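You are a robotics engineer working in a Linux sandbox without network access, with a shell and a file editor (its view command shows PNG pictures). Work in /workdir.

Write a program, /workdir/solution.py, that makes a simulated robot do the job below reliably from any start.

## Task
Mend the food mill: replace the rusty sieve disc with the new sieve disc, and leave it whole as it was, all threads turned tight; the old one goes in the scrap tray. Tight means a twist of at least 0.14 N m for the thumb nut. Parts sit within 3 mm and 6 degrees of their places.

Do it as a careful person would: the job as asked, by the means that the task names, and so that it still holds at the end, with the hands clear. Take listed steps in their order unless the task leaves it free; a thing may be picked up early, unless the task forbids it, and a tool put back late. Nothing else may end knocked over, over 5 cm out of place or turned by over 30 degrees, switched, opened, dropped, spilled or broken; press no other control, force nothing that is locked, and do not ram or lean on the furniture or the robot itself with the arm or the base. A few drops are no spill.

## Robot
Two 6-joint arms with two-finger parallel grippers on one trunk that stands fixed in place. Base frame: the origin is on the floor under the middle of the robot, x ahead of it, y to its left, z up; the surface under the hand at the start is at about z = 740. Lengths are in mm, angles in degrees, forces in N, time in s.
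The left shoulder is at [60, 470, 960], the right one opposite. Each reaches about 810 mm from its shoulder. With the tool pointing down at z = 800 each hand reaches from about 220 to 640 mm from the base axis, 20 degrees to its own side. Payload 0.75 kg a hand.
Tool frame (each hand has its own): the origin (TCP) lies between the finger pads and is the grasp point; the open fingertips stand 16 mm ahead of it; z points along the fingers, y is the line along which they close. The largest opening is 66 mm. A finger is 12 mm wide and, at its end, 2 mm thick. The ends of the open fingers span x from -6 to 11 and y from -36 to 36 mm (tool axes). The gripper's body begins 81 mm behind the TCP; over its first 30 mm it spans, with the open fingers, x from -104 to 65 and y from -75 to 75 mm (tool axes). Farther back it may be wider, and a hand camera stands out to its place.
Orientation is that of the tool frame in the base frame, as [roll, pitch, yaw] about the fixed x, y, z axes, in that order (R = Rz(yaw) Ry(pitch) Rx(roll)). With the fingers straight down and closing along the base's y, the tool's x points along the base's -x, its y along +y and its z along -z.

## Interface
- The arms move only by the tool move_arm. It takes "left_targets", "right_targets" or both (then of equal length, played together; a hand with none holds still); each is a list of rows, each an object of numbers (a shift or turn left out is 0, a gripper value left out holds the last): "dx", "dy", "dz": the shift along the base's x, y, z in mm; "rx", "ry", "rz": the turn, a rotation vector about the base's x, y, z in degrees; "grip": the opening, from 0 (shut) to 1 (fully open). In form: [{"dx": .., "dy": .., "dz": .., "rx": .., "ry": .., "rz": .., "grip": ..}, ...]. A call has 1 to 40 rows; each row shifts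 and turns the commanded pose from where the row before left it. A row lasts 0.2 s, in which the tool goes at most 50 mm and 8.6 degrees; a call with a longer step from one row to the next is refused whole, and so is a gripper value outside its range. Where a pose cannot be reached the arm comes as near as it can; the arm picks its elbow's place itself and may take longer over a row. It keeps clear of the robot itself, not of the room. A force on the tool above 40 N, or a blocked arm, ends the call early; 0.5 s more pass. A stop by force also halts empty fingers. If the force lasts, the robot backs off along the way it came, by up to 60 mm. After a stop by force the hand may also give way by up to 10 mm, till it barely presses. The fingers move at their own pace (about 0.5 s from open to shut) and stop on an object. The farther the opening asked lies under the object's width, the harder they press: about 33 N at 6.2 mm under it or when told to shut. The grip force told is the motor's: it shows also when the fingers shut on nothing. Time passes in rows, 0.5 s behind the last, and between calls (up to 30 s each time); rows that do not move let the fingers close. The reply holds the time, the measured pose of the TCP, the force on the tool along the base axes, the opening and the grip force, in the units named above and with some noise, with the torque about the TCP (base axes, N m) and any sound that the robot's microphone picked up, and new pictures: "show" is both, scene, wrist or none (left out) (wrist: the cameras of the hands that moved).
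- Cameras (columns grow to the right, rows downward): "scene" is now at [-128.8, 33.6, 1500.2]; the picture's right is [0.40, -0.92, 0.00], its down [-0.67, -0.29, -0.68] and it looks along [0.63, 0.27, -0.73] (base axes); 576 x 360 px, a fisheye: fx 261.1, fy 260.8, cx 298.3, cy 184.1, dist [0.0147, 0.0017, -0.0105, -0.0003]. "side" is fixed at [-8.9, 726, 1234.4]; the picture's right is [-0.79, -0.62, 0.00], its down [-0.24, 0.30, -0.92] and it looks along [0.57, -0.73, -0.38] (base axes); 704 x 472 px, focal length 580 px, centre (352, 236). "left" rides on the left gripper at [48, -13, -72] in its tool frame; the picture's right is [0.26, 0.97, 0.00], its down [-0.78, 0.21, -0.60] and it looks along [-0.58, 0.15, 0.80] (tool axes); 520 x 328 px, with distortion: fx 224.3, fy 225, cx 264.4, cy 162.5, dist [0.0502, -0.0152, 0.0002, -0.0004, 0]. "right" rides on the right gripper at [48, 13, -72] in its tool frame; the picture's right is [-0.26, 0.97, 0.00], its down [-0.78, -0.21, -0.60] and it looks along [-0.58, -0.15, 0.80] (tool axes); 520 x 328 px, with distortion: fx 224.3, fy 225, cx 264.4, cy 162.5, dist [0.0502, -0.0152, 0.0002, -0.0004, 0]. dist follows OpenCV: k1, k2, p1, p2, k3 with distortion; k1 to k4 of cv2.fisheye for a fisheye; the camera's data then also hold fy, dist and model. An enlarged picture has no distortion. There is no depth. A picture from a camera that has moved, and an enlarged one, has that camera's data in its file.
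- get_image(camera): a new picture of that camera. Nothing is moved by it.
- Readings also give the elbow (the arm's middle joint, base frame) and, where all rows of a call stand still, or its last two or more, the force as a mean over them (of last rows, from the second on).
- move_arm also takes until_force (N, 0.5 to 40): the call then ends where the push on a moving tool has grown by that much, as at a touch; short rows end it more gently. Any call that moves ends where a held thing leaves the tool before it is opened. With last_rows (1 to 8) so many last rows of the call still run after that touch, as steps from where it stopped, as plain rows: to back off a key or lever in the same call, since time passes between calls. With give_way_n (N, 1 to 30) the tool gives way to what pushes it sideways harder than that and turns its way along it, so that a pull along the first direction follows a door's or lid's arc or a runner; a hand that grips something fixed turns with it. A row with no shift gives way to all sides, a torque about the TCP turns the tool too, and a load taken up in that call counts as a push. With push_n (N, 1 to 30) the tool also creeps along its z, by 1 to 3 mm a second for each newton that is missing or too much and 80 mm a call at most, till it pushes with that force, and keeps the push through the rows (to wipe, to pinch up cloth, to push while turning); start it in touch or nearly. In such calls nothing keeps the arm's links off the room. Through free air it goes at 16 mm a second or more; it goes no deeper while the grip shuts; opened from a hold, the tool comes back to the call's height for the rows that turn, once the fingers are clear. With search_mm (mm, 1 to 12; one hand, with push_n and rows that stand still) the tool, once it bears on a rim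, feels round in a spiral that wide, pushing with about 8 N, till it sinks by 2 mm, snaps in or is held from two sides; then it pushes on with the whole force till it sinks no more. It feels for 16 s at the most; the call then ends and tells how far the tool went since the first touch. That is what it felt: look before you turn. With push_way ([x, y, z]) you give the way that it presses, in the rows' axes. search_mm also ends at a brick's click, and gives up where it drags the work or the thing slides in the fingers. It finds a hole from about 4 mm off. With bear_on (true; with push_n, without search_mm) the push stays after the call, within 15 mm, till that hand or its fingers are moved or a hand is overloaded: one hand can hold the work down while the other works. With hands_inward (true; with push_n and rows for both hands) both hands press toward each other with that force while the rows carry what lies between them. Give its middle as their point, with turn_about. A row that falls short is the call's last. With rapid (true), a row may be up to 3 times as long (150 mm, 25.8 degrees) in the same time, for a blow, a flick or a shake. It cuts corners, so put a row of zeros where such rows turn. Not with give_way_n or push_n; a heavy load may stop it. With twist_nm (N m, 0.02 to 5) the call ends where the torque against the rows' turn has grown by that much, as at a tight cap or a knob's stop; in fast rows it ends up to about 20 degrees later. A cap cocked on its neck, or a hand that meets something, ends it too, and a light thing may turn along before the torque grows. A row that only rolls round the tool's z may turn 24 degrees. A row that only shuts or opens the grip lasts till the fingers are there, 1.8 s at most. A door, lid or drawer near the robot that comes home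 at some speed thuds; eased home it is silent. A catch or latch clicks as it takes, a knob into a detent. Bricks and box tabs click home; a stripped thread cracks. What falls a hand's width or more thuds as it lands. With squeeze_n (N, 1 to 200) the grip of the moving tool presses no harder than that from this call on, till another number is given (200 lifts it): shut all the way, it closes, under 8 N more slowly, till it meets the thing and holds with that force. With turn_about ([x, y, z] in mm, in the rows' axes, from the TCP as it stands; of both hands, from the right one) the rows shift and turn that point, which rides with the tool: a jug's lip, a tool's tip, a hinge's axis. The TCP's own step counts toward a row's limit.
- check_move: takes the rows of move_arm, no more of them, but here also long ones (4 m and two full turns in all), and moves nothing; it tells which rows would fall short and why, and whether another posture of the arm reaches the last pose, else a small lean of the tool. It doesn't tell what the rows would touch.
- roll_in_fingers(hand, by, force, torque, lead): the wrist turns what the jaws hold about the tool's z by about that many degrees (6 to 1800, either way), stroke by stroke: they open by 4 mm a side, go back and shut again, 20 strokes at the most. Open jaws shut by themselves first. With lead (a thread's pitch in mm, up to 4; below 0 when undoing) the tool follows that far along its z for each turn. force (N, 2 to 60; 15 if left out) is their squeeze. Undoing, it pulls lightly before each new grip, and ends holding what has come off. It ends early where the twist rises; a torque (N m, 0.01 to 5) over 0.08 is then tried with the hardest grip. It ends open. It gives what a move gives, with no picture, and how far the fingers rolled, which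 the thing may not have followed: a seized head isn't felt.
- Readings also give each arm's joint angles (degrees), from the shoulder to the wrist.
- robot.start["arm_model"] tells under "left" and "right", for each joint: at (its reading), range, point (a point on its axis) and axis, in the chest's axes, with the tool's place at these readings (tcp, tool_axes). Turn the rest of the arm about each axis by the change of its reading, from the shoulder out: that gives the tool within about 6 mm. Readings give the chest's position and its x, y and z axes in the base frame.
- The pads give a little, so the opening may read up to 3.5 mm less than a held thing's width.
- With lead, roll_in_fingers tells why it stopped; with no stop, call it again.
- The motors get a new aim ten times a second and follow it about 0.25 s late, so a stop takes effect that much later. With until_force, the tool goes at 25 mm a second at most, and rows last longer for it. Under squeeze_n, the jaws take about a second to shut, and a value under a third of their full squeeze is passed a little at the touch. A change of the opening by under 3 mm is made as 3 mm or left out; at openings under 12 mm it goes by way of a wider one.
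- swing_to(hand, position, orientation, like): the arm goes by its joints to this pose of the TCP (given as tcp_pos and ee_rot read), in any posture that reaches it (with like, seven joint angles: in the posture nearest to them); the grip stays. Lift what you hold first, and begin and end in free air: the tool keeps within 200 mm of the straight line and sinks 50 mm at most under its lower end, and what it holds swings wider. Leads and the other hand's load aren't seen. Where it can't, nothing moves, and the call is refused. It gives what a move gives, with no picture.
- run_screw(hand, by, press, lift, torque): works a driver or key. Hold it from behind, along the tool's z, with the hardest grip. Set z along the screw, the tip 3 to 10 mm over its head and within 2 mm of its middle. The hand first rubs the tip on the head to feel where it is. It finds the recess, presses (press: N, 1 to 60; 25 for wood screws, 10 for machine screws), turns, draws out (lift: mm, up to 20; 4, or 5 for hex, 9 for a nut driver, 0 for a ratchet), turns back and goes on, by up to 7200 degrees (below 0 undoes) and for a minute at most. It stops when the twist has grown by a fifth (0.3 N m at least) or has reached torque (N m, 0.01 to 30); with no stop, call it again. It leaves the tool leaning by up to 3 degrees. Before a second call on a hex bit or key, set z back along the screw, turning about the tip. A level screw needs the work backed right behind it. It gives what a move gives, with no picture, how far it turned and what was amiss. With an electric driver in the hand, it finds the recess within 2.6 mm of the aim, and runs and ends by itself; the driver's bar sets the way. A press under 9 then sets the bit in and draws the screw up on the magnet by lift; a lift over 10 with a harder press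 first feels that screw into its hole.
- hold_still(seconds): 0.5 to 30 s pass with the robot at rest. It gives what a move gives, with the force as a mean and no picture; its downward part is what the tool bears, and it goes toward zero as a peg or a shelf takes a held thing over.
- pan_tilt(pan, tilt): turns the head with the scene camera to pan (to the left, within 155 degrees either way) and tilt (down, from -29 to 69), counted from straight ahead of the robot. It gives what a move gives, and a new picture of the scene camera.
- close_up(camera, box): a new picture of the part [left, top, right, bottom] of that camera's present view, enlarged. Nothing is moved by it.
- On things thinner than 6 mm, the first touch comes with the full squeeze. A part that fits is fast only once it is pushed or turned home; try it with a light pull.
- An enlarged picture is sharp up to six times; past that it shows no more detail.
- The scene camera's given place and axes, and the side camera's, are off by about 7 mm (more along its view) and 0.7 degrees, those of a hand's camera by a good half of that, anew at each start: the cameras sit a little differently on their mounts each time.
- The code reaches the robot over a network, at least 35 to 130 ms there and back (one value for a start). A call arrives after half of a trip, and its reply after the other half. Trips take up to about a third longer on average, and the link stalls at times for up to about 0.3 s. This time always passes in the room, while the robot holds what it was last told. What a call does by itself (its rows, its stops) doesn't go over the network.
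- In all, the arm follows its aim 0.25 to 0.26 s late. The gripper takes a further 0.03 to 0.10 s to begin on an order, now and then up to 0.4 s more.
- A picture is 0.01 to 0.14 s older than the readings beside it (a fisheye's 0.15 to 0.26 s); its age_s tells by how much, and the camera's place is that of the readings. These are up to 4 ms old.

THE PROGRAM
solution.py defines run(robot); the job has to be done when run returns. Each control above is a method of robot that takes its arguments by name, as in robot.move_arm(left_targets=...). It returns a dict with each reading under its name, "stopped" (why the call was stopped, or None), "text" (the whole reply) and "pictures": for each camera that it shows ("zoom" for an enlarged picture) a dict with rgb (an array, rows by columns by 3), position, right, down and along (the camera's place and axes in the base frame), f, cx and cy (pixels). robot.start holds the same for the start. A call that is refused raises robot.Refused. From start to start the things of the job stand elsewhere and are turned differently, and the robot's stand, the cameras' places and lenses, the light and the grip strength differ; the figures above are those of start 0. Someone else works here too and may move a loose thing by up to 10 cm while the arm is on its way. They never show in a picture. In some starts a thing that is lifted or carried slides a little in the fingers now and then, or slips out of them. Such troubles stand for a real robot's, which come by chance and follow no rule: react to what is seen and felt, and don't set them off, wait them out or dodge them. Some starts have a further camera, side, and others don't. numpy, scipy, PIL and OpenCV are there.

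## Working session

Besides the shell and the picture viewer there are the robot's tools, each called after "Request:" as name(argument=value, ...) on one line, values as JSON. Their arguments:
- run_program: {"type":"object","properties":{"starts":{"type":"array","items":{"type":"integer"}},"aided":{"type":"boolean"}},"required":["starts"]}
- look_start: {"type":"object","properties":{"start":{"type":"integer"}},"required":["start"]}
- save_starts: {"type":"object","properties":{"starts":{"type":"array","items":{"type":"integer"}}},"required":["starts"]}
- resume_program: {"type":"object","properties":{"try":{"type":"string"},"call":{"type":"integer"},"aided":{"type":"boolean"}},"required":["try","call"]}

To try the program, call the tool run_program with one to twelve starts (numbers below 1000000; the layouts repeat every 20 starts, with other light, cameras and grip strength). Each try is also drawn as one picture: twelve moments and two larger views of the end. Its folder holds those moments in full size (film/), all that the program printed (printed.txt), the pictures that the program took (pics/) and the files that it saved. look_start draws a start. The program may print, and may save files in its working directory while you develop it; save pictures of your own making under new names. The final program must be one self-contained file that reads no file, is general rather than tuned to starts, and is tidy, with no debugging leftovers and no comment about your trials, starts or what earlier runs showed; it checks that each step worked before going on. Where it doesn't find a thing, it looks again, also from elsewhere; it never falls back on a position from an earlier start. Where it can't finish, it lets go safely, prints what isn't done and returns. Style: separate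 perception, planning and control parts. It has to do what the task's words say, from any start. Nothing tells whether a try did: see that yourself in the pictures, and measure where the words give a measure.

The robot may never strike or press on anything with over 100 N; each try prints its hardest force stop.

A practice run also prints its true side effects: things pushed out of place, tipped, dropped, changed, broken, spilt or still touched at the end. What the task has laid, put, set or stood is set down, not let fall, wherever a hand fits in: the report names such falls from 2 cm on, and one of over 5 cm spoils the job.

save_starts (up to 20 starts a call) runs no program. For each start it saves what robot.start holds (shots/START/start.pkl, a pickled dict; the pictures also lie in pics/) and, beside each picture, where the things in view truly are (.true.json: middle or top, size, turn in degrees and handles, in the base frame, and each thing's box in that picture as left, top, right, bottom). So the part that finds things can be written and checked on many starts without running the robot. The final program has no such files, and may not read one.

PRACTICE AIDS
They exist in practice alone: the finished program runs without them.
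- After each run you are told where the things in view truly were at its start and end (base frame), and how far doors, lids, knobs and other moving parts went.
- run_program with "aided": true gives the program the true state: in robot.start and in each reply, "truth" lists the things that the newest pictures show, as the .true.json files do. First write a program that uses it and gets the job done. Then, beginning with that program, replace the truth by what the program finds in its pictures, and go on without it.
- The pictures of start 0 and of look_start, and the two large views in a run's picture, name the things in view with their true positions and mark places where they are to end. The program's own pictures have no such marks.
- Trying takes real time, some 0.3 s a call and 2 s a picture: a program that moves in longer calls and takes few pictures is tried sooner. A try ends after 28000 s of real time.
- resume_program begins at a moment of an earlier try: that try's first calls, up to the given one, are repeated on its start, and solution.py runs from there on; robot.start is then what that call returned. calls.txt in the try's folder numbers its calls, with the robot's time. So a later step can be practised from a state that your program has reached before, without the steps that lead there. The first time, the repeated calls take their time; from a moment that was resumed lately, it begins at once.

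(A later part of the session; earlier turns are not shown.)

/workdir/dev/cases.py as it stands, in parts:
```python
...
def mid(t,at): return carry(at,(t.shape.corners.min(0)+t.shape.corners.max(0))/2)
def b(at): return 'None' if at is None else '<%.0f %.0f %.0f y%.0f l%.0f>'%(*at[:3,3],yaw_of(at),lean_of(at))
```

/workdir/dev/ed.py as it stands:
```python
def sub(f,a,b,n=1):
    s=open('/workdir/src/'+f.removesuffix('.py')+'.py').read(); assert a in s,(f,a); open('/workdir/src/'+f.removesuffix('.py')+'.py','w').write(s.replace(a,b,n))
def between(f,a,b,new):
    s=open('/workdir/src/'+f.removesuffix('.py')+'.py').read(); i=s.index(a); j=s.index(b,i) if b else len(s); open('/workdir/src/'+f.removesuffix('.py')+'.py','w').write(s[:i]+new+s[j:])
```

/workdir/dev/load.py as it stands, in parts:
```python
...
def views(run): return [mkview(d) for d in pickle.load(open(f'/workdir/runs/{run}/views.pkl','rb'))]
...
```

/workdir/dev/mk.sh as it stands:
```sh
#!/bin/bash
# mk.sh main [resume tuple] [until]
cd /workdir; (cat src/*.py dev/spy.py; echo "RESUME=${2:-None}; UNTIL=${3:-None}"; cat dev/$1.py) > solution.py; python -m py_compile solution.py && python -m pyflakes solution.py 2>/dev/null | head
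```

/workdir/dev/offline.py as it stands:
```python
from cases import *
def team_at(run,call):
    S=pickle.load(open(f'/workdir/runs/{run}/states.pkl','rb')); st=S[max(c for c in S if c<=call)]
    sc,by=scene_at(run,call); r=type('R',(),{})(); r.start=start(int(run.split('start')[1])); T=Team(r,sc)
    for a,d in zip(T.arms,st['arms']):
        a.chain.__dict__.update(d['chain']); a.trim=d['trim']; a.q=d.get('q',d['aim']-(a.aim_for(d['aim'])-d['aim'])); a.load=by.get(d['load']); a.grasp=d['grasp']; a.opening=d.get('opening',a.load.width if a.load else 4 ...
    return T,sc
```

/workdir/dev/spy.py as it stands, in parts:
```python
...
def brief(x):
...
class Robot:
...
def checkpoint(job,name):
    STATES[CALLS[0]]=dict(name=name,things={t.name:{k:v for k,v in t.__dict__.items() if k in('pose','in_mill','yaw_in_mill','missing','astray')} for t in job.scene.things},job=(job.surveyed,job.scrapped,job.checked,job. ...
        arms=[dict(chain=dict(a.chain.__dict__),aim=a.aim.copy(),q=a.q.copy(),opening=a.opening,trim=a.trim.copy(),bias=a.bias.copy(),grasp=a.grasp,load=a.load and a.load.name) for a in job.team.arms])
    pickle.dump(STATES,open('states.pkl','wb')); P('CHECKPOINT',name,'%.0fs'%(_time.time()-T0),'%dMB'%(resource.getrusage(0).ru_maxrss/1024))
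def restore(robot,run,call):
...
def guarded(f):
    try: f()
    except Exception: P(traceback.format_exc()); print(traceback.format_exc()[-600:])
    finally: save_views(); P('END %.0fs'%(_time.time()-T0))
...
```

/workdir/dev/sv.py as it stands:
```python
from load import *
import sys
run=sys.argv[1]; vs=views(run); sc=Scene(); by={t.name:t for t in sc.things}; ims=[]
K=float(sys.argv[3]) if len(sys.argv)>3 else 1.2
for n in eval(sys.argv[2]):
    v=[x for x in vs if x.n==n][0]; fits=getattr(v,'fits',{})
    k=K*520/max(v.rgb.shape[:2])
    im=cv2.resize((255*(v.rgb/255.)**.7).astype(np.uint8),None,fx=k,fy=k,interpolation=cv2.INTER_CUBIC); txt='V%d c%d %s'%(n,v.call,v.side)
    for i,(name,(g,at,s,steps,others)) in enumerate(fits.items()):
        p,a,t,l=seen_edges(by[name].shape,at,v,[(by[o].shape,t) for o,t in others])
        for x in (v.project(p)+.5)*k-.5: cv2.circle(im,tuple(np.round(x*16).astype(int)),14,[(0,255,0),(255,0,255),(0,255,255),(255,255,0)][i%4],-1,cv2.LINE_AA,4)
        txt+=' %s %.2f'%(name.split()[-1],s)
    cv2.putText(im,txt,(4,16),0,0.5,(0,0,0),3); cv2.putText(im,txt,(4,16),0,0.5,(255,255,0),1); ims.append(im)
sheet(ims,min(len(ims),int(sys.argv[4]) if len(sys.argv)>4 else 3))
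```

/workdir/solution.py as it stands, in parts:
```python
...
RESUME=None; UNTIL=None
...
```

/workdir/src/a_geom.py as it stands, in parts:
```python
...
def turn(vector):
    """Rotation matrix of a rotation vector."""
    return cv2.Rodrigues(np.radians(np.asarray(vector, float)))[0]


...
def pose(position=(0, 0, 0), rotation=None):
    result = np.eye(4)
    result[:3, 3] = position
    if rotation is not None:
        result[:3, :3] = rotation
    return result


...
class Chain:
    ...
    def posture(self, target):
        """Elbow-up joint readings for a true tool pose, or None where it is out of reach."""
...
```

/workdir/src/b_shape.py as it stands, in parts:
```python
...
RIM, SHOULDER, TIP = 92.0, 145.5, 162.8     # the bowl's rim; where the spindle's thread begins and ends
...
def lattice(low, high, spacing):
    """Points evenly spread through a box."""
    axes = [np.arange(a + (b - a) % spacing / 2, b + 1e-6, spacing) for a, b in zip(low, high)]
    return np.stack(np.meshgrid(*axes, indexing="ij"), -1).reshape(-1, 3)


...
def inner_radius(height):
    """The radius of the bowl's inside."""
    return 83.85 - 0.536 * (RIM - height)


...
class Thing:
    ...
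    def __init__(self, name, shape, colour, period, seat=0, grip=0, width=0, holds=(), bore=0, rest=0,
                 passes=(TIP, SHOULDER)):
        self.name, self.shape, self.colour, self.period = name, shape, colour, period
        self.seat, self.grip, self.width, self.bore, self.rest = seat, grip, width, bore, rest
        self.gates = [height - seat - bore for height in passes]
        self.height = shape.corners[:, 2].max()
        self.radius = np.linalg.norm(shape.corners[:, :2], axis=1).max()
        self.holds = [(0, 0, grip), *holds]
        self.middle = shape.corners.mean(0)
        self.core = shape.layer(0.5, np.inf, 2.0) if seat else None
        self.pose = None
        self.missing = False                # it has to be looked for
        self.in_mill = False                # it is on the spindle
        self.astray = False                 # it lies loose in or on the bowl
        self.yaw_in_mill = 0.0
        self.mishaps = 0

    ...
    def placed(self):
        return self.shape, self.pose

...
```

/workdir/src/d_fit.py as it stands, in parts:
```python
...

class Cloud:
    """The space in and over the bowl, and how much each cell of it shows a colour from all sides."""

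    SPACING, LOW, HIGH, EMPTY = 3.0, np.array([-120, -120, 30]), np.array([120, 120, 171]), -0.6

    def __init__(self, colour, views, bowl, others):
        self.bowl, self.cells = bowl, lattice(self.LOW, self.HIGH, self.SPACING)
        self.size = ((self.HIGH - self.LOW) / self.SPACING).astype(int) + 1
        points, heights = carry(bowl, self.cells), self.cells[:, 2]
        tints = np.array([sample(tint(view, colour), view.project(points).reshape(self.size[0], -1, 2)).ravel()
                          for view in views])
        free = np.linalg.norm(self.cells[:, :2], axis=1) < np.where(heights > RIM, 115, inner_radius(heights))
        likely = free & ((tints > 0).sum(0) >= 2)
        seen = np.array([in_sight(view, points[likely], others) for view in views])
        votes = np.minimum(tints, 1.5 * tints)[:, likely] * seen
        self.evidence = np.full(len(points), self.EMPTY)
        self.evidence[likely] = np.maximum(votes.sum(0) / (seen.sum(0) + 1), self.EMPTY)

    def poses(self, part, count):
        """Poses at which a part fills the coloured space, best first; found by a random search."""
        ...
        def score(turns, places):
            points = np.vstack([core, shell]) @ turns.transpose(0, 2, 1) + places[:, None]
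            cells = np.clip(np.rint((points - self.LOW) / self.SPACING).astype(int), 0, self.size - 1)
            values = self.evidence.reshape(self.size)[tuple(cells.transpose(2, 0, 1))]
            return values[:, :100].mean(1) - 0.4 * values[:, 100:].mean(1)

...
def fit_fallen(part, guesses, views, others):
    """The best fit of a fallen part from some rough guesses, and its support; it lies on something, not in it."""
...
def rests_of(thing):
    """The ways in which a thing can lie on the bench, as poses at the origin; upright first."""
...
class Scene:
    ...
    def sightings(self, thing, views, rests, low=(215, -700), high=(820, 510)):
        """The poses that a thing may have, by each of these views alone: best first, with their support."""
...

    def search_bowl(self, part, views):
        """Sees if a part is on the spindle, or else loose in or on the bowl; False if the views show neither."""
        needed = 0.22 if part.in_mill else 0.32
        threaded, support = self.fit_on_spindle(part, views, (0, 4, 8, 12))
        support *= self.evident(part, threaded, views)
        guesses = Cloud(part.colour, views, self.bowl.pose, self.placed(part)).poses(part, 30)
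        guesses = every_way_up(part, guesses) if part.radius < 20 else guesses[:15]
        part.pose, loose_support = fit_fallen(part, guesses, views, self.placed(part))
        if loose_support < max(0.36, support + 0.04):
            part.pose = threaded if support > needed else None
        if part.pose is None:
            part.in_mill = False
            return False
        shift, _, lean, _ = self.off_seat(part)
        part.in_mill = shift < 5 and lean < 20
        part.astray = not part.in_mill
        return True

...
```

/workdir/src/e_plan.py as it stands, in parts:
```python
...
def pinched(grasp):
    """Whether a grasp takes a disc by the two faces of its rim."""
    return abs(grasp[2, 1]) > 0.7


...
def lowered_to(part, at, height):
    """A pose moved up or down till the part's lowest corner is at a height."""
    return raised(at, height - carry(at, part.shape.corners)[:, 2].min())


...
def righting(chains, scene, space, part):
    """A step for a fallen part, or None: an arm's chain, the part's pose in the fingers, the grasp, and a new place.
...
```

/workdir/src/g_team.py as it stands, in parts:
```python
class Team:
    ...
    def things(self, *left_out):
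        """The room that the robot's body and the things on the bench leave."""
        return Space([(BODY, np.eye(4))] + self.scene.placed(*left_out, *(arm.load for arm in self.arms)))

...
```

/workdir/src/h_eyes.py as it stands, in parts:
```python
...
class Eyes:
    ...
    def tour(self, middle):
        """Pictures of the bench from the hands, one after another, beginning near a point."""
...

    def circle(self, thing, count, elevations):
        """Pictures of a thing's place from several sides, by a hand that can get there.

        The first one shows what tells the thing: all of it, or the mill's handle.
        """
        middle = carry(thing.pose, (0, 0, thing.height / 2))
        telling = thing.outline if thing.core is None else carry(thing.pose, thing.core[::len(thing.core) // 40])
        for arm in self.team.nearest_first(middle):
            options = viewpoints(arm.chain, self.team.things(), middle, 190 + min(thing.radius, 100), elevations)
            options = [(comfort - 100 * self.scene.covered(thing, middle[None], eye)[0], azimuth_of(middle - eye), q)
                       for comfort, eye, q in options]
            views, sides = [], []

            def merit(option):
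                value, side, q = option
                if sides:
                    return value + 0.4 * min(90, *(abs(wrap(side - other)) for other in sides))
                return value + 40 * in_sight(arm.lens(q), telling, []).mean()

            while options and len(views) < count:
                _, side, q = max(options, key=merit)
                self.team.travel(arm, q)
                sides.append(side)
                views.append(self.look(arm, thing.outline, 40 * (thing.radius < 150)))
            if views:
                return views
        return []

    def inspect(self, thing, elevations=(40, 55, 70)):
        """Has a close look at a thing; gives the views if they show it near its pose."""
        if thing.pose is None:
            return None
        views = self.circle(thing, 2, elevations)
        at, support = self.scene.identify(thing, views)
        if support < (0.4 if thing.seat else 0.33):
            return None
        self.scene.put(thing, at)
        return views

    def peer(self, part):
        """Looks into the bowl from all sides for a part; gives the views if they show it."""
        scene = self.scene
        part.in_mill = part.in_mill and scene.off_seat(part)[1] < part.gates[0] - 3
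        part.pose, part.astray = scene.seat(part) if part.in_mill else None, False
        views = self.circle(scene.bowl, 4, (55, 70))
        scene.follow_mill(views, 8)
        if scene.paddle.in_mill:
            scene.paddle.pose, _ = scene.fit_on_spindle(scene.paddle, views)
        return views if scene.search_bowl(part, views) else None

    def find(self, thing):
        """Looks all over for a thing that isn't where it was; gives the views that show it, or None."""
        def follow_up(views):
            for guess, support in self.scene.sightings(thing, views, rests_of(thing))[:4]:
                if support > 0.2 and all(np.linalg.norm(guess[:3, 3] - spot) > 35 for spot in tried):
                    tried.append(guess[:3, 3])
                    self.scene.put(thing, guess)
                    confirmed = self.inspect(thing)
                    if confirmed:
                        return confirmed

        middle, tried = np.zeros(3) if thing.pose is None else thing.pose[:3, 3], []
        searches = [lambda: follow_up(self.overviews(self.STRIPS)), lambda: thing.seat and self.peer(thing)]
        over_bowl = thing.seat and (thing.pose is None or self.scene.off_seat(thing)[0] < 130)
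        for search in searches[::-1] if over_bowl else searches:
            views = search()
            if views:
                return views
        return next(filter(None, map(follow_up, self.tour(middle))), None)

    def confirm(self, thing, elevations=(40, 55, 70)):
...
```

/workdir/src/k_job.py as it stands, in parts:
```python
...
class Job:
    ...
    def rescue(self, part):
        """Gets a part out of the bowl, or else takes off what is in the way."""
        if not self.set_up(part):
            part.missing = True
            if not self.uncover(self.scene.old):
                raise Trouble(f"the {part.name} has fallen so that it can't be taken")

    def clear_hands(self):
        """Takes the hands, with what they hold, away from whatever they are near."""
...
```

```bash
cd /workdir; grep -nE "INJECT|FOUND|sightings|identify|search_bowl|!!|inspect\(|peer\(" runs/052_start1/log.txt | tail -42 | cut -c1-250
```

```text
108: 163          sightings(new disc, [V60,V61], [<0.0 0.0 0.0 y0.0 l0.0>,<0.0 0.0 27.9 y93.8 l151.6>,<0.0 0.0 26.3 y180.0 l180.0>], [ 269.26 -288.4   651.9 ], [ 445.46 -112.2   828.1 ]) -> [[<367.6 -199.9 740.0 y0.1 l0.0>,0.72],[<367.7 -200.5 740.0 
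109: 163        identify(new disc, [V60,V61]) -> [<367.8 -200.2 739.0 y0.1 l0.0>,0.75] 
112: 163  FOUND new disc <367.8 -200.2 739.0 y-153.6 l0.0> mid [ 367.85 -200.22  752.12] astray False in_mill False  T: bowl [381, 5, 821] y-121.0 t0; disc [362, -191, 753] y48.0 t0; rusty [353, -33, 786] y-121.0 t0
129: 177  INJECT <409.4 -182.6 881.0 y64.6 l110.0>
136: 187      sightings(new disc, [V66,V67,V68], [<0.0 0.0 0.0 y0.0 l0.0>,<0.0 0.0 27.9 y93.8 l151.6>,<0.0 0.0 26.3 y180.0 l180.0>]) -> [[<401.4 253.8 767.9 y-34.6 l151.6>,0.30],[<400.5 250.9 767.9 y-43.2 l151.6>,0.29],[<436.0 255.4 767.9 y134.3 l151
137: 187      inspect(new disc)
138: 191          sightings(new disc, [V69,V70], [<0.0 0.0 0.0 y0.0 l0.0>,<0.0 0.0 27.9 y93.8 l151.6>,<0.0 0.0 26.3 y180.0 l180.0>], [313.27 165.67 679.83], [489.47 341.87 856.03]) -> [[<444.8 297.0 767.9 y-40.2 l151.6>,0.25],[<460.3 267.1 767.9 y62.
139: 191        identify(new disc, [V69,V70]) -> [<445.8 297.0 768.3 y-42.6 l143.7>,0.18] 
140: 191      inspect(new disc)
141: 195          sightings(new disc, [V71,V72], [<0.0 0.0 0.0 y0.0 l0.0>,<0.0 0.0 27.9 y93.8 l151.6>,<0.0 0.0 26.3 y180.0 l180.0>], [ 563.21 -407.12  679.83], [ 739.41 -230.92  856.03]) -> [[<686.3 -390.5 767.9 y-27.1 l151.6>,0.25],[<708.0 -377.1 76
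142: 195        identify(new disc, [V71,V72]) -> [<716.1 -383.5 770.1 y81.2 l147.4>,0.19] 
143: 195      peer(new disc)
152: 203        search_bowl(new disc, [V73,V74,V75,V76]) -> False 
153: 205      sightings(new disc, [V77], [<0.0 0.0 0.0 y0.0 l0.0>,<0.0 0.0 27.9 y93.8 l151.6>,<0.0 0.0 26.3 y180.0 l180.0>]) -> [[<459.7 254.2 767.9 y-138.9 l151.6>,0.38],[<458.3 260.7 767.9 y175.1 l151.6>,0.26],[<456.0 241.7 766.3 y180.0 l180.0>,0.2
154: 205      inspect(new disc)
155: 209          sightings(new disc, [V78,V79], [<0.0 0.0 0.0 y0.0 l0.0>,<0.0 0.0 27.9 y93.8 l151.6>,<0.0 0.0 26.3 y180.0 l180.0>], [371.62 166.07 679.83], [547.82 342.27 856.03]) -> [[<454.8 297.4 767.9 y-41.4 l151.6>,0.22],[<466.5 265.3 766.3 y180
156: 209        identify(new disc, [V78,V79]) -> [<466.6 265.7 765.5 y-180.0 l180.0>,0.17] 
157: 209      inspect(new disc)
158: 213          sightings(new disc, [V80,V81], [<0.0 0.0 0.0 y0.0 l0.0>,<0.0 0.0 27.9 y93.8 l151.6>,<0.0 0.0 26.3 y180.0 l180.0>], [453.98 186.46 679.83], [630.18 362.66 856.03]) -> [[<503.4 301.3 767.9 y133.1 l151.6>,0.21],[<515.8 306.6 767.9 y141
159: 213        identify(new disc, [V80,V81]) -> [<503.4 301.2 767.9 y133.1 l151.6>,0.14] 
160: 215      sightings(new disc, [V82], [<0.0 0.0 0.0 y0.0 l0.0>,<0.0 0.0 27.9 y93.8 l151.6>,<0.0 0.0 26.3 y180.0 l180.0>]) -> [[<625.5 -40.8 767.9 y-79.4 l151.6>,0.28],[<656.2 -279.5 766.3 y180.0 l180.0>,0.21],[<651.8 -202.3 766.3 y-180.0 l180.0>,0
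161: 215      inspect(new disc)
162: 219          sightings(new disc, [V83,V84], [<0.0 0.0 0.0 y0.0 l0.0>,<0.0 0.0 27.9 y93.8 l151.6>,<0.0 0.0 26.3 y180.0 l180.0>], [ 537.36 -128.87  679.83], [713.56  47.33 856.03]) -> [[<619.4 7.8 767.9 y-26.0 l151.6>,0.11],[<630.3 -124.7 767.9 y1
163: 219        identify(new disc, [V83,V84]) -> [<619.6 7.3 767.7 y-26.6 l151.6>,0.07] 
164: 219      inspect(new disc)
165: 223          sightings(new disc, [V85,V86], [<0.0 0.0 0.0 y0.0 l0.0>,<0.0 0.0 27.9 y93.8 l151.6>,<0.0 0.0 26.3 y180.0 l180.0>], [ 568.07 -367.59  678.2 ], [ 744.27 -191.39  854.4 ]) -> [] 
166: 223        identify(new disc, [V85,V86]) -> [None,0.00] 
167: 225      sightings(new disc, [V87], [<0.0 0.0 0.0 y0.0 l0.0>,<0.0 0.0 27.9 y93.8 l151.6>,<0.0 0.0 26.3 y180.0 l180.0>]) -> [[<498.2 317.8 740.0 y0.0 l0.0>,0.00],[<542.4 397.4 740.0 y0.0 l0.0>,0.00],[<471.6 273.5 740.0 y0.0 l0.0>,0.00],[<507.0 30
168: 227      sightings(new disc, [V88], [<0.0 0.0 0.0 y0.0 l0.0>,<0.0 0.0 27.9 y93.8 l151.6>,<0.0 0.0 26.3 y180.0 l180.0>]) -> [[<448.9 -90.3 767.9 y-57.2 l151.6>,0.06],[<692.9 140.8 740.0 y0.0 l0.0>,0.00],[<622.1 78.8 740.0 y0.0 l0.0>,0.00],[<728.3
169: 229      sightings(new disc, [V89], [<0.0 0.0 0.0 y0.0 l0.0>,<0.0 0.0 27.9 y93.8 l151.6>,<0.0 0.0 26.3 y180.0 l180.0>]) -> [[<439.7 318.4 767.9 y-89.0 l151.6>,0.19],[<449.7 307.3 766.3 y180.0 l180.0>,0.18],[<447.3 246.6 767.9 y21.3 l151.6>,0.17]
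170: 231      sightings(new disc, [V90], [<0.0 0.0 0.0 y0.0 l0.0>,<0.0 0.0 27.9 y93.8 l151.6>,<0.0 0.0 26.3 y180.0 l180.0>]) -> [[<513.4 254.6 767.9 y-114.1 l151.6>,0.23],[<512.6 260.4 767.9 y101.5 l151.6>,0.23],[<524.8 260.3 767.9 y-17.8 l151.6>,0.1
171: 233      sightings(new disc, [V91], [<0.0 0.0 0.0 y0.0 l0.0>,<0.0 0.0 27.9 y93.8 l151.6>,<0.0 0.0 26.3 y180.0 l180.0>]) -> [[<613.2 -230.9 740.0 y0.0 l0.0>,0.00],[<577.8 -248.6 767.9 y117.8 l151.6>,0.00],[<595.5 -230.9 767.9 y69.8 l151.6>,0.00],
172: 235      sightings(new disc, [V92], [<0.0 0.0 0.0 y0.0 l0.0>,<0.0 0.0 27.9 y93.8 l151.6>,<0.0 0.0 26.3 y180.0 l180.0>]) -> [[<630.9 -346.0 767.9 y-82.2 l151.6>,0.00]] 
173: 237      sightings(new disc, [V93], [<0.0 0.0 0.0 y0.0 l0.0>,<0.0 0.0 27.9 y93.8 l151.6>,<0.0 0.0 26.3 y180.0 l180.0>]) -> [[<451.2 317.8 766.3 y180.0 l180.0>,0.25],[<451.9 326.7 767.9 y-162.0 l151.6>,0.23],[<441.8 261.9 767.9 y13.4 l151.6>,0.18
174: 237      inspect(new disc)
175: 241          sightings(new disc, [V94,V95], [<0.0 0.0 0.0 y0.0 l0.0>,<0.0 0.0 27.9 y93.8 l151.6>,<0.0 0.0 26.3 y180.0 l180.0>], [363.14 229.69 678.2 ], [539.34 405.89 854.4 ]) -> [[<455.0 307.1 767.9 y-65.1 l151.6>,0.21],[<463.9 273.7 767.9 y21.
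176: 241        identify(new disc, [V94,V95]) -> [<466.9 273.4 767.9 y21.5 l151.6>,0.16] 
177: 243      sightings(new disc, [V96], [<0.0 0.0 0.0 y0.0 l0.0>,<0.0 0.0 27.9 y93.8 l151.6>,<0.0 0.0 26.3 y180.0 l180.0>]) -> [[<466.9 308.7 766.3 y-180.0 l180.0>,0.29],[<464.6 315.0 767.9 y-26.8 l151.6>,0.23],[<503.2 309.7 767.9 y157.8 l151.6>,0.2
178: 243      inspect(new disc)
179: 247          sightings(new disc, [V97,V98], [<0.0 0.0 0.0 y0.0 l0.0>,<0.0 0.0 27.9 y93.8 l151.6>,<0.0 0.0 26.3 y180.0 l180.0>], [415.06 221.55 679.83], [591.26 397.75 856.03]) -> [[<519.7 318.1 767.9 y-105.7 l151.6>,0.19],[<511.7 306.7 767.9 y12
180: 247        identify(new disc, [V97,V98]) -> [<511.8 306.6 767.7 y125.5 l151.6>,0.14] 
305: 365  FOUND new disc None mid None astray False in_mill False  T: bowl [380, 5, 821] y-121.0 t0; disc [378, -144, 793] y-178.0 t73; rusty [353, -33, 786] y-121.0 t0
```

View /workdir/runs/052_start1/film.png

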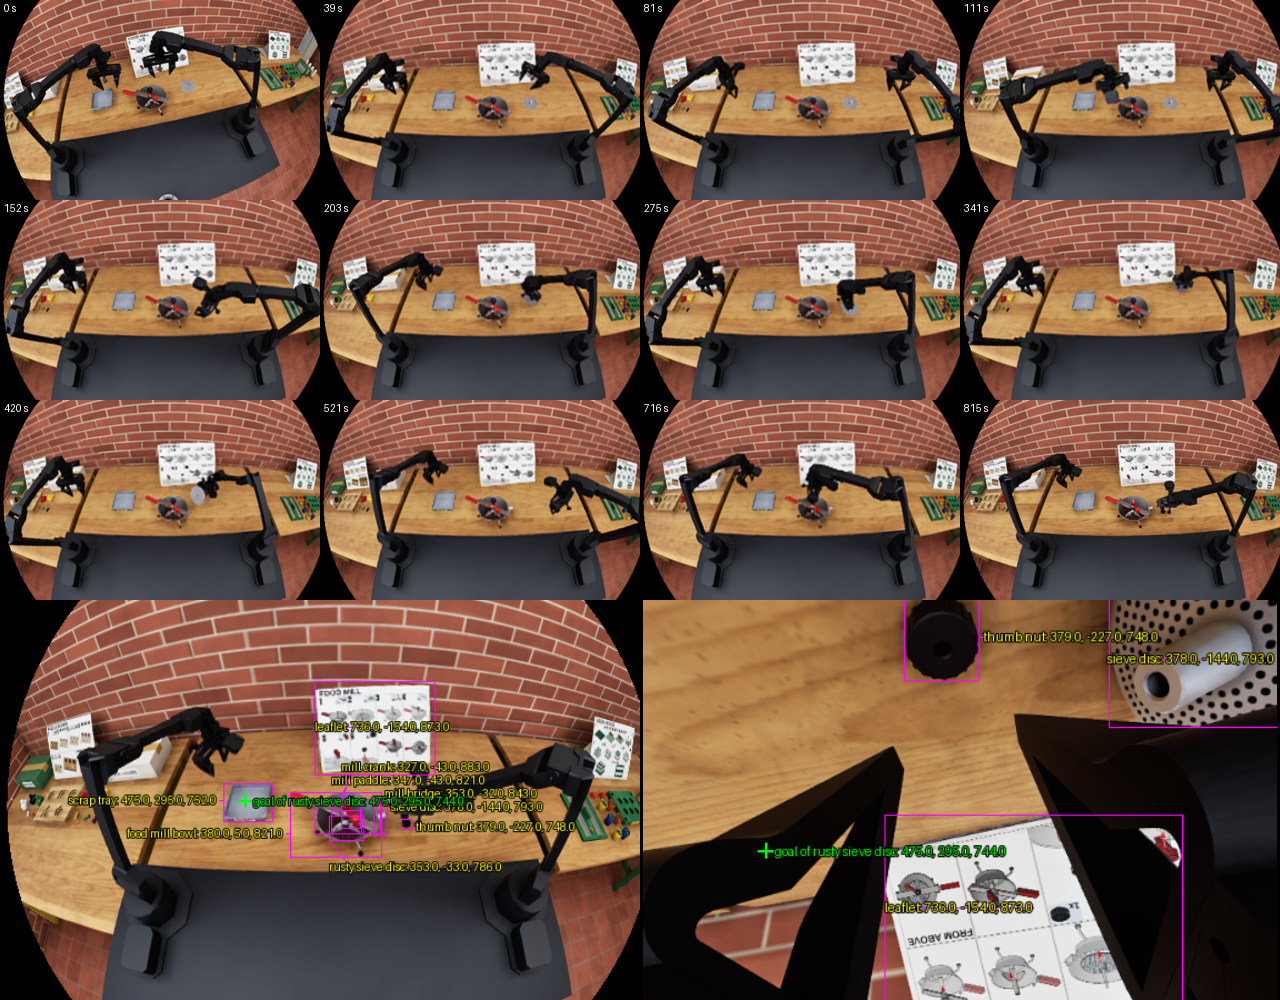

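```bash
cd /workdir; sed -n 40,110p src/c_view.py; cd dev; cat > e1.py <<'EOF'
from ed import *
between('d_fit','class Cloud:','''        points, heights = carry''','''class Cloud:
    """The space in and over the bowl, or else that round it, and how much each cell shows a colour from all sides."""

    SPACING, EMPTY = 3.0, -0.6

    def __init__(self, colour, views, bowl, others, outside):
        self.low, high = np.array([(-168, -168, 0), (168, 168, 120)] if outside else [(-120, -120, 30), (120, 120, 171)])
        self.bowl, self.cells = bowl, lattice(self.low, high, self.SPACING)
        self.size = ((high - self.low) / self.SPACING).astype(int) + 1
''')
sub('d_fit','''        free = np.linalg.norm(self.cells[:, :2], axis=1) < np.where(heights > RIM, 115, inner_radius(heights))
''','''        radii, wall = np.linalg.norm(self.cells[:, :2], axis=1), inner_radius(np.minimum(heights, RIM))
        free = (radii > wall + 5) & (radii < high[0]) if outside else radii < np.where(heights > RIM, 115, wall)
''')
sub('d_fit','(points - self.LOW)','(points - self.low)')
sub('d_fit','''    def search_bowl(self, part, views):
        """Sees if a part is on the spindle, or else loose in or on the bowl; False if the views show neither."""''','''    def search_bowl(self, part, views, outside):
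        """Sees if a part is on the spindle, or else loose in the bowl or against its outside; False if neither."""''')
sub('d_fit','self.bowl.pose, self.placed(part)).poses','self.bowl.pose, self.placed(part), outside).poses')
sub('h_eyes','''    def circle(self, thing, count, elevations):''','''    def circle(self, thing, count, elevations, margin):''')
sub('h_eyes','''thing.outline, 40 * (thing.radius < 150)))''','''thing.outline, margin))''')
sub('h_eyes','''self.circle(thing, 2, elevations)''','''self.circle(thing, 2, elevations, 40 * (thing.radius < 150))''')
sub('h_eyes','''    def peer(self, part):
        """Looks into the bowl from all sides for a part; gives the views if they show it."""''','''    def peer(self, part, outside=False):
        """Looks into the bowl, or round it, from all sides for a part; gives the views if they show it."""''')
sub('h_eyes','''self.circle(scene.bowl, 4, (55, 70))''','''self.circle(scene.bowl, 6, (40, 55), 50) if outside else self.circle(scene.bowl, 4, (55, 70), 0)''')
sub('h_eyes','''scene.search_bowl(part, views)''','''scene.search_bowl(part, views, outside)''')
sub('h_eyes','''        return next(filter(None, map(follow_up, self.tour(middle))), None)
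''','''        views = next(filter(None, map(follow_up, self.tour(middle))), None)
        return views or (self.peer(thing, outside=True) if thing.seat else None)
''')
sub('b_shape','# it lies loose in or on the bowl','# it lies loose in, on or against the bowl')
EOF
python e1.py; cat > t_out.py <<'EOF'
from offline import *
T,sc=team_at('052_start1',180)
V=views('052_start1'); vs=V[73:77]
part=sc.new; part.pose=None
t0=time.time(); g=Cloud(part.colour,vs,sc.bowl.pose,sc.placed(part),True).poses(part,30); print(time.time()-t0,[b(x) for x in g[:8]])
print(fit_fallen(part,g[:15],vs,sc.placed(part))[1],time.time()-t0)
print(sc.search_bowl(part,vs,True),b(part.pose),mid(part,part.pose),b(sc.bowl.pose))
plan=righting([a.chain for a in T.arms],sc,T.things(part),part)
if plan:
    ch,at,g,pl=plan
    print('  arm',[a.side for a in T.arms if a.chain is ch],b(at),pinched(g),'tool z',(at@g)[:3,2].round(2),'q',ch.posture(at@g).round(),'place',b(pl),'q',ch.posture(pl@g).round())
EOF
python t_out.py
```

```text
            gain = 1 + k[0] * r2 + k[1] * r2 ** 2 + k[4] * r2 ** 3
            flat = np.stack([x * gain + 2 * k[2] * x * y + k[3] * (r2 + 2 * x * x),
                             y * gain + 2 * k[3] * x * y + k[2] * (r2 + 2 * y * y)], -1)
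        return np.where(ahead[..., None], flat * self.focal + self.centre, -1e4)

    def inside(self, pixels, margin=0):
        return ((pixels >= margin) & (pixels <= np.array([self.width, self.height]) - 1 - margin)).all(-1)

    def scale(self, points):
        """Pixels per mm at these points."""
        return self.focal[0] / np.maximum((points - self.eye) @ self.pose[:3, 2], 1.0)


def sample(image, pixels, smooth=True):
    """The image's values at an array of pixels with two leading axes."""
    pixels = pixels.astype(np.float32)
    return cv2.remap(image, pixels[..., 0], pixels[..., 1],
                     cv2.INTER_LINEAR if smooth else cv2.INTER_NEAREST)


def colour_mask(view, colour):
    """The pixels that show bare wood, or that could show a thing of this colour."""
    levels = np.log(cv2.GaussianBlur(view.rgb, (0, 0), 0.8).astype(np.float32) + 4)
    redness, yellowness = levels[..., 0] - levels[..., 1], levels[..., 1] - levels[..., 2]
    dark = levels.max(2) < np.log(50)
    wood = (yellowness > 0.25) & (yellowness > 0.9 * redness) & (redness > 0.05) & ~dark
    return {"wood": wood, "any": ~wood, "steel": ~wood & (redness < 0.4) & ~dark, "red": redness > 0.85,
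            "rust": ~wood & (redness > 0.2), "black": ~wood & (levels.max(2) < np.log(120))}[colour]


def tint(view, colour):
    """For each pixel, from -1 to 1, how much it looks like a part of this colour against the bowl's inside."""
    red, green, blue = cv2.GaussianBlur(view.rgb, (0, 0), 1.3).astype(np.float32).transpose(2, 0, 1) + 4
    if colour == "red":
        return np.clip((red - green - np.abs(green - blue) - 45) / 30, -1, 1)
    if colour == "black":
        return np.clip(3 * np.log(55 / np.maximum(red, 2 * red - blue)), -1, 1)
    if colour == "rust":
        return np.minimum(np.clip((np.log(red / green) - 0.25) * 10, -1, 1), 2.0 * colour_mask(view, "any") - 1)
    return np.clip(4 * np.log(blue / 110), -1, 1)


class Grain:
    """The bench's grain in one view, laid flat on a grid."""

    STEP = 1.5
    XS, YS = np.arange(180, 800, STEP), np.arange(-720, 720, STEP)
    GRID = np.stack([*np.meshgrid(XS, YS), np.full((len(YS), len(XS)), BENCH)], -1)
    HALF = 16

    def __init__(self, view):
        self.pose = view.pose
        wood = cv2.morphologyEx(colour_mask(view, "wood").astype(np.uint8), cv2.MORPH_CLOSE, np.ones((3, 3)))
        wood = cv2.erode(wood, np.ones((7, 7), np.uint8), borderValue=0)
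        pixels = view.project(self.GRID)
        slant = np.linalg.norm(self.GRID - view.eye, axis=-1) / (view.eye[2] - BENCH)
        pixels[np.sqrt(slant) / view.scale(self.GRID) > 3.0] = -99
        self.mask = sample(wood, pixels, smooth=False).astype(np.float32)
        grey = sample(np.log(view.rgb.astype(np.float32).mean(2) + 10), pixels) * self.mask
        fine, coarse = (cv2.GaussianBlur(grey, (0, 0), s) / (cv2.GaussianBlur(self.mask, (0, 0), s) + 1e-6)
                        for s in (0.9, 4))
        self.detail = (fine - coarse) * self.mask
        self.whole = cv2.blur(self.mask, (2 * self.HALF + 1,) * 2) > 0.97

    def matches(self, other, reach):
        """Patches seen in both: their rays in either camera and a 2 x 2 weight."""
        half, rim, rows = self.HALF, self.HALF + reach, []
        both = (self.whole & other.whole)[rim:-rim:22, rim:-rim:22]
        for i, j in np.argwhere(both) * 22 + rim:
            score = cv2.matchTemplate(other.detail[i - rim:i + rim + 1, j - rim:j + rim + 1],
                                      self.detail[i - half:i + half + 1, j - half:j + half + 1],
1.0393030643463135 ['<379 -126 805 y10 l91>', '<382 -127 794 y-162 l91>', '<386 -126 785 y-171 l89>', '<384 -126 776 y10 l93>', '<381 -126 767 y8 l91>', '<312 74 778 y5 l123>', '<390 -126 797 y22 l91>', '<313 73 768 y-166 l60>']
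0.3337134548471407 2.5085630416870117Traceback (most recent call last):
  File "/workdir/dev/t_out.py", line 7, in <module>
    print(sc.search_bowl(part,vs,True),b(part.pose),mid(part,part.pose),b(sc.bowl.pose))
                                                    ~~~^^^^^^^^^^^^^^^^
  File "/workdir/dev/cases.py", line 22, in mid
    def mid(t,at): return carry(at,(t.shape.corners.min(0)+t.shape.corners.max(0))/2)
                          ~~~~~^^^^^^^^^^^^^^^^^^^^^^^^^^^^^^^^^^^^^^^^^^^^^^^^^^^^^^
  File "<string>", line 64, in carry
TypeError: 'NoneType' object is not subscriptable
```

```bash
cd /workdir/dev; python sv.py 052_start1 "[73,74,75,76]" 1 2
```

```text
(no output)
```

View /tmp/m.png

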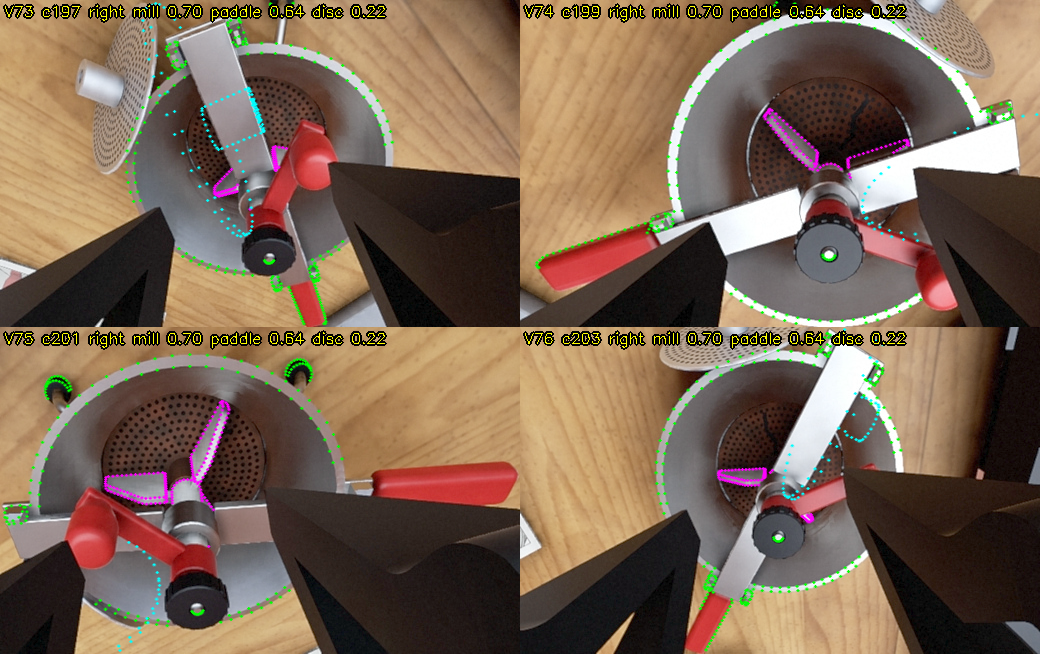

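```bash
cd /workdir/dev; cat > t_out.py <<'EOF'
from offline import *
T,sc=team_at('052_start1',180)
V=views('052_start1')
part=sc.new; part.pose=None
lean=[lowered_to(part,pose(rotation=turn((0,l,0))),0) for l in (45,70,110)]
for ids in ([66,67,68],[73],[77],[82],[87],[88]):
    for rests in (rests_of(part),rests_of(part)+lean):
        t0=time.time(); f=sc.sightings(part,[V[i] for i in ids],rests); print(ids,len(rests),'%.1fs'%(time.time()-t0),[(b(a),round(s,2)) for a,s in f[:3]])
f=sc.sightings(part,[V[73]],rests_of(part)+lean)
at,s=fit_fallen(part,[a for a,_ in f[:4]],[V[73],V[74]],sc.placed(part)); print(b(at),s,mid(part,at))
EOF
python t_out.py;  python sv.py 052_start1 "[66,67,77,82]" 1 2
```

```text
[66, 67, 68] 3 2.6s [('<401 254 768 y-35 l152>', np.float64(0.31)), ('<436 256 768 y150 l152>', np.float64(0.31)), ('<401 251 768 y-43 l152>', np.float64(0.29))]
[66, 67, 68] 6 8.7s [('<401 254 768 y-35 l152>', np.float64(0.31)), ('<436 256 768 y150 l152>', np.float64(0.31)), ('<401 251 768 y-43 l152>', np.float64(0.29))]
[73] 3 0.6s [('<478 233 766 y180 l180>', np.float64(0.32)), ('<377 -122 768 y37 l152>', np.float64(0.2)), ('<434 -136 766 y-180 l180>', np.float64(0.16))]
[73] 6 1.7s [('<450 182 778 y84 l45>', np.float64(0.44)), ('<383 -141 790 y-81 l70>', np.float64(0.4)), ('<384 -146 791 y-85 l110>', np.float64(0.39))]
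[77] 3 1.0s [('<460 254 768 y-139 l152>', np.float64(0.38)), ('<455 242 766 y180 l180>', np.float64(0.25)), ('<460 261 768 y174 l152>', np.float64(0.22))]
[77] 6 3.7s [('<460 254 768 y-139 l152>', np.float64(0.38)), ('<460 227 790 y72 l70>', np.float64(0.35)), ('<450 192 791 y-116 l110>', np.float64(0.35))]
[82] 3 0.8s [('<625 -41 768 y-79 l152>', np.float64(0.28)), ('<651 -202 766 y-180 l180>', np.float64(0.16)), ('<656 -284 766 y180 l180>', np.float64(0.16))]
[82] 6 3.0s [('<625 -41 768 y-79 l152>', np.float64(0.28)), ('<651 -202 766 y-180 l180>', np.float64(0.16)), ('<581 -61 778 y18 l45>', np.float64(0.16))]
[87] 3 0.7s [('<498 318 740 y0 l0>', np.float64(0.0)), ('<542 397 740 y0 l0>', np.float64(0.0)), ('<472 274 740 y0 l0>', np.float64(0.0))]
[87] 6 2.4s [('<656 -307 791 y-16 l110>', np.float64(0.24)), ('<645 -305 790 y-2 l70>', np.float64(0.12)), ('<498 318 740 y0 l0>', np.float64(0.0))]
[88] 3 0.7s [('<451 -95 768 y-58 l152>', np.float64(0.05)), ('<693 141 740 y0 l0>', np.float64(0.0)), ('<622 79 740 y0 l0>', np.float64(0.0))]
[88] 6 2.3s [('<423 -111 791 y-21 l110>', np.float64(0.39)), ('<417 -110 791 y-172 l110>', np.float64(0.33)), ('<434 -112 790 y171 l70>', np.float64(0.22))]
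<450 177 771 y84 l40> 0.558301338519077 [449.95 185.12 780.98]
```

View /tmp/m.png

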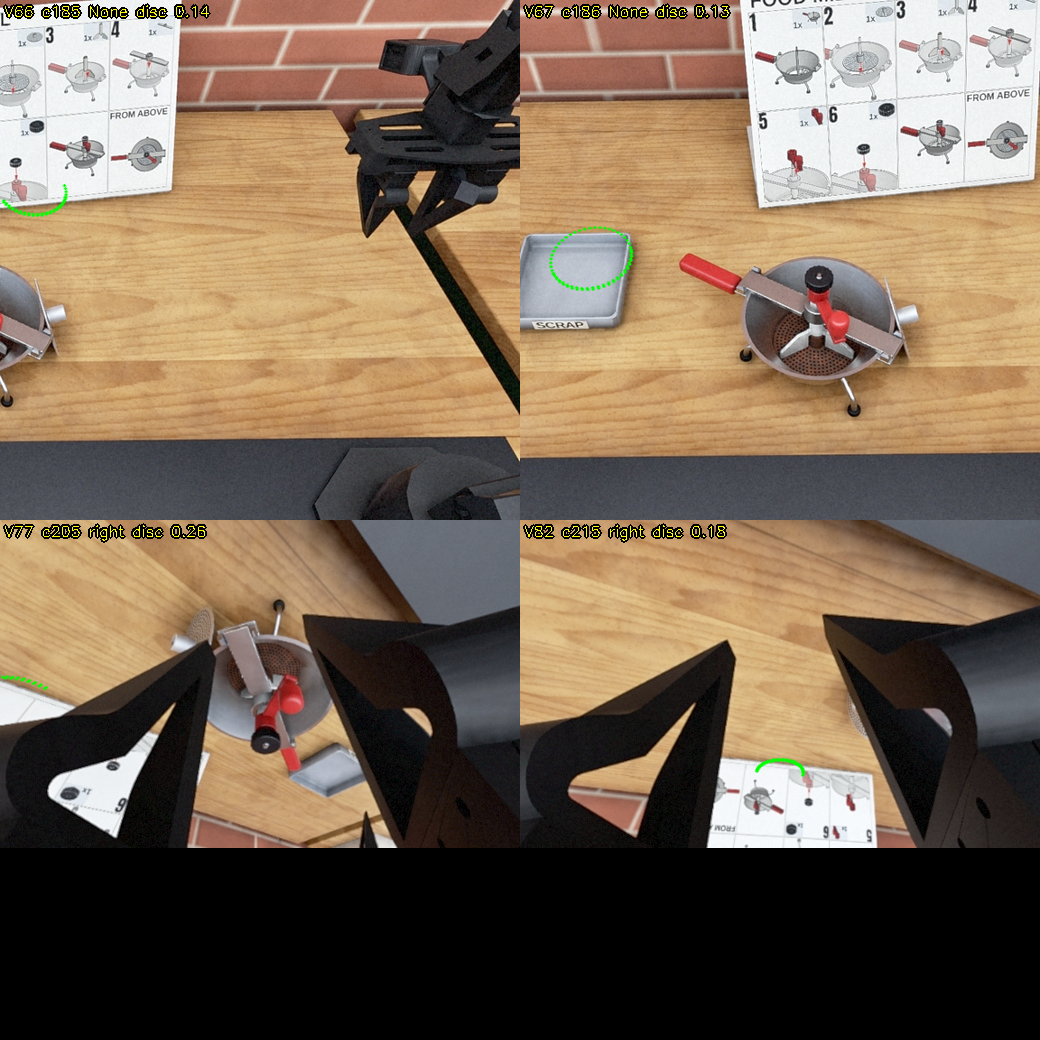

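```bash
cd /workdir; grep -n CHECKPOINT runs/052_start1/log.txt; cat > dev/m_t.py <<'EOF'
def run(robot):
    robot=Robot(robot); job=JOB[0]=restore(robot,*RESUME[:2])
    def main():
        sc=job.scene; part=sc.new; job.clear_hands()
        r=job.eyes.peer(part,True); print(bool(r),brief(part.pose)); checkpoint(job,'peered')
        if r:
            job.rescue(part); print(brief(part.pose))
    guarded(main)
EOF
bash dev/mk.sh m_t "('052_start1',179)"
```

```text
22:  69  CHECKPOINT take 150s 258MB
41:  84  CHECKPOINT take 162s 258MB
71: 117  CHECKPOINT take 195s 258MB
101: 151  CHECKPOINT take 230s 258MB
131: 179  CHECKPOINT take 260s 258MB
```

Request:
resume_program(try="052_start1", call=179, aided=true)

```text
start 1: the program ran to its end; ended at 463 s after 19 calls; force stops 0; side effects: none; picture: runs/053_start1/film.png
truly, at the start (base frame, mm): food mill bowl middle [381.0, 5.0, 821.0], turned -121.0 degrees; sieve disc middle [454.0, -295.0, 753.0], turned -134.0 degrees; mill paddle middle [347.0, -43.0, 821.0], turned -121.0 degrees; mill bridge middle [353.0, -33.0, 843.0], turned -121.0 degrees; mill crank middle [327.0, -42.0, 883.0], turned -161.0 degrees; thumb nut middle [353.0, -33.0, 894.0], turned -121.0 degrees; rusty sieve disc middle [353.0, -33.0, 786.0], turned -121.0 degrees; scrap tray top [475.0, 295.0, 744.0], turned -90.0 degrees; scrap tray middle [475.0, 295.0, 752.0], turned -90.0 degrees; leaflet middle [735.0, -155.0, 873.0], turned -83.0 degrees
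truly, at the end (base frame, mm): food mill bowl middle [381.0, 5.0, 821.0], turned -121.0 degrees; sieve disc middle [378.0, -144.0, 793.0], turned -177.0 degrees; mill paddle middle [347.0, -43.0, 821.0], turned -121.0 degrees; mill bridge middle [353.0, -33.0, 843.0], turned -121.0 degrees; mill crank middle [327.0, -42.0, 883.0], turned -161.0 degrees; thumb nut middle [353.0, -33.0, 894.0], turned -121.0 degrees; rusty sieve disc middle [353.0, -33.0, 786.0], turned -121.0 degrees; scrap tray top [475.0, 295.0, 744.0], turned -90.0 degrees; scrap tray middle [475.0, 295.0, 752.0], turned -90.0 degrees
False None
```

```bash
cd /workdir/dev; python sv.py 053_start1 "[0,1,2,3,4,5]" 0.8 3; cat > t_out.py <<'EOF'
from offline import *
T,sc=team_at('053_start1',999)
vs=views('053_start1')
part=sc.new; part.pose=None
t0=time.time(); g=Cloud(part.colour,vs,sc.bowl.pose,sc.placed(part),True).poses(part,30); print(time.time()-t0,[b(x) for x in g[:30]])
at,s=fit_fallen(part,g[:15],vs,sc.placed(part)); print(b(at),s)
at,s=fit_fallen(part,[pose((383,-141,790),turn((0,0,-81))@turn((0,70,0)))],vs,sc.placed(part)); print('true',b(at),s)
EOF
python t_out.py
```

```text
3.8983025550842285 ['<413 80 890 y42 l93>', '<418 86 867 y39 l89>', '<419 85 903 y46 l91>', '<416 88 881 y47 l99>', '<424 91 892 y-133 l85>', '<422 95 899 y-119 l80>', '<409 76 880 y43 l98>', '<406 93 883 y54 l94>', '<416 77 887 y52 l112>', '<408 103 890 y-93 l86>', '<417 109 895 y-121 l97>', '<408 108 873 y-98 l91>', '<418 83 864 y52 l111>', '<410 103 892 y28 l83>', '<411 99 879 y36 l84>', '<426 93 901 y28 l89>', '<416 107 907 y-12 l97>', '<410 106 858 y-113 l98>', '<427 92 860 y58 l101>', '<406 100 877 y-86 l91>', '<429 93 880 y-140 l88>', '<412 106 868 y-136 l103>', '<420 107 886 y-10 l90>', '<413 82 871 y36 l118>',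 '<420 95 897 y138 l90>', '<414 76 873 y46 l96>', '<418 105 878 y-153 l94>', '<427 94 884 y68 l97>', '<430 94 888 y-143 l87>', '<416 108 864 y-119 l92>']
<424 83 863 y55 l116> 0.1339986896286342
true <384 -140 790 y-81 l74> 0.5476985428176621
```

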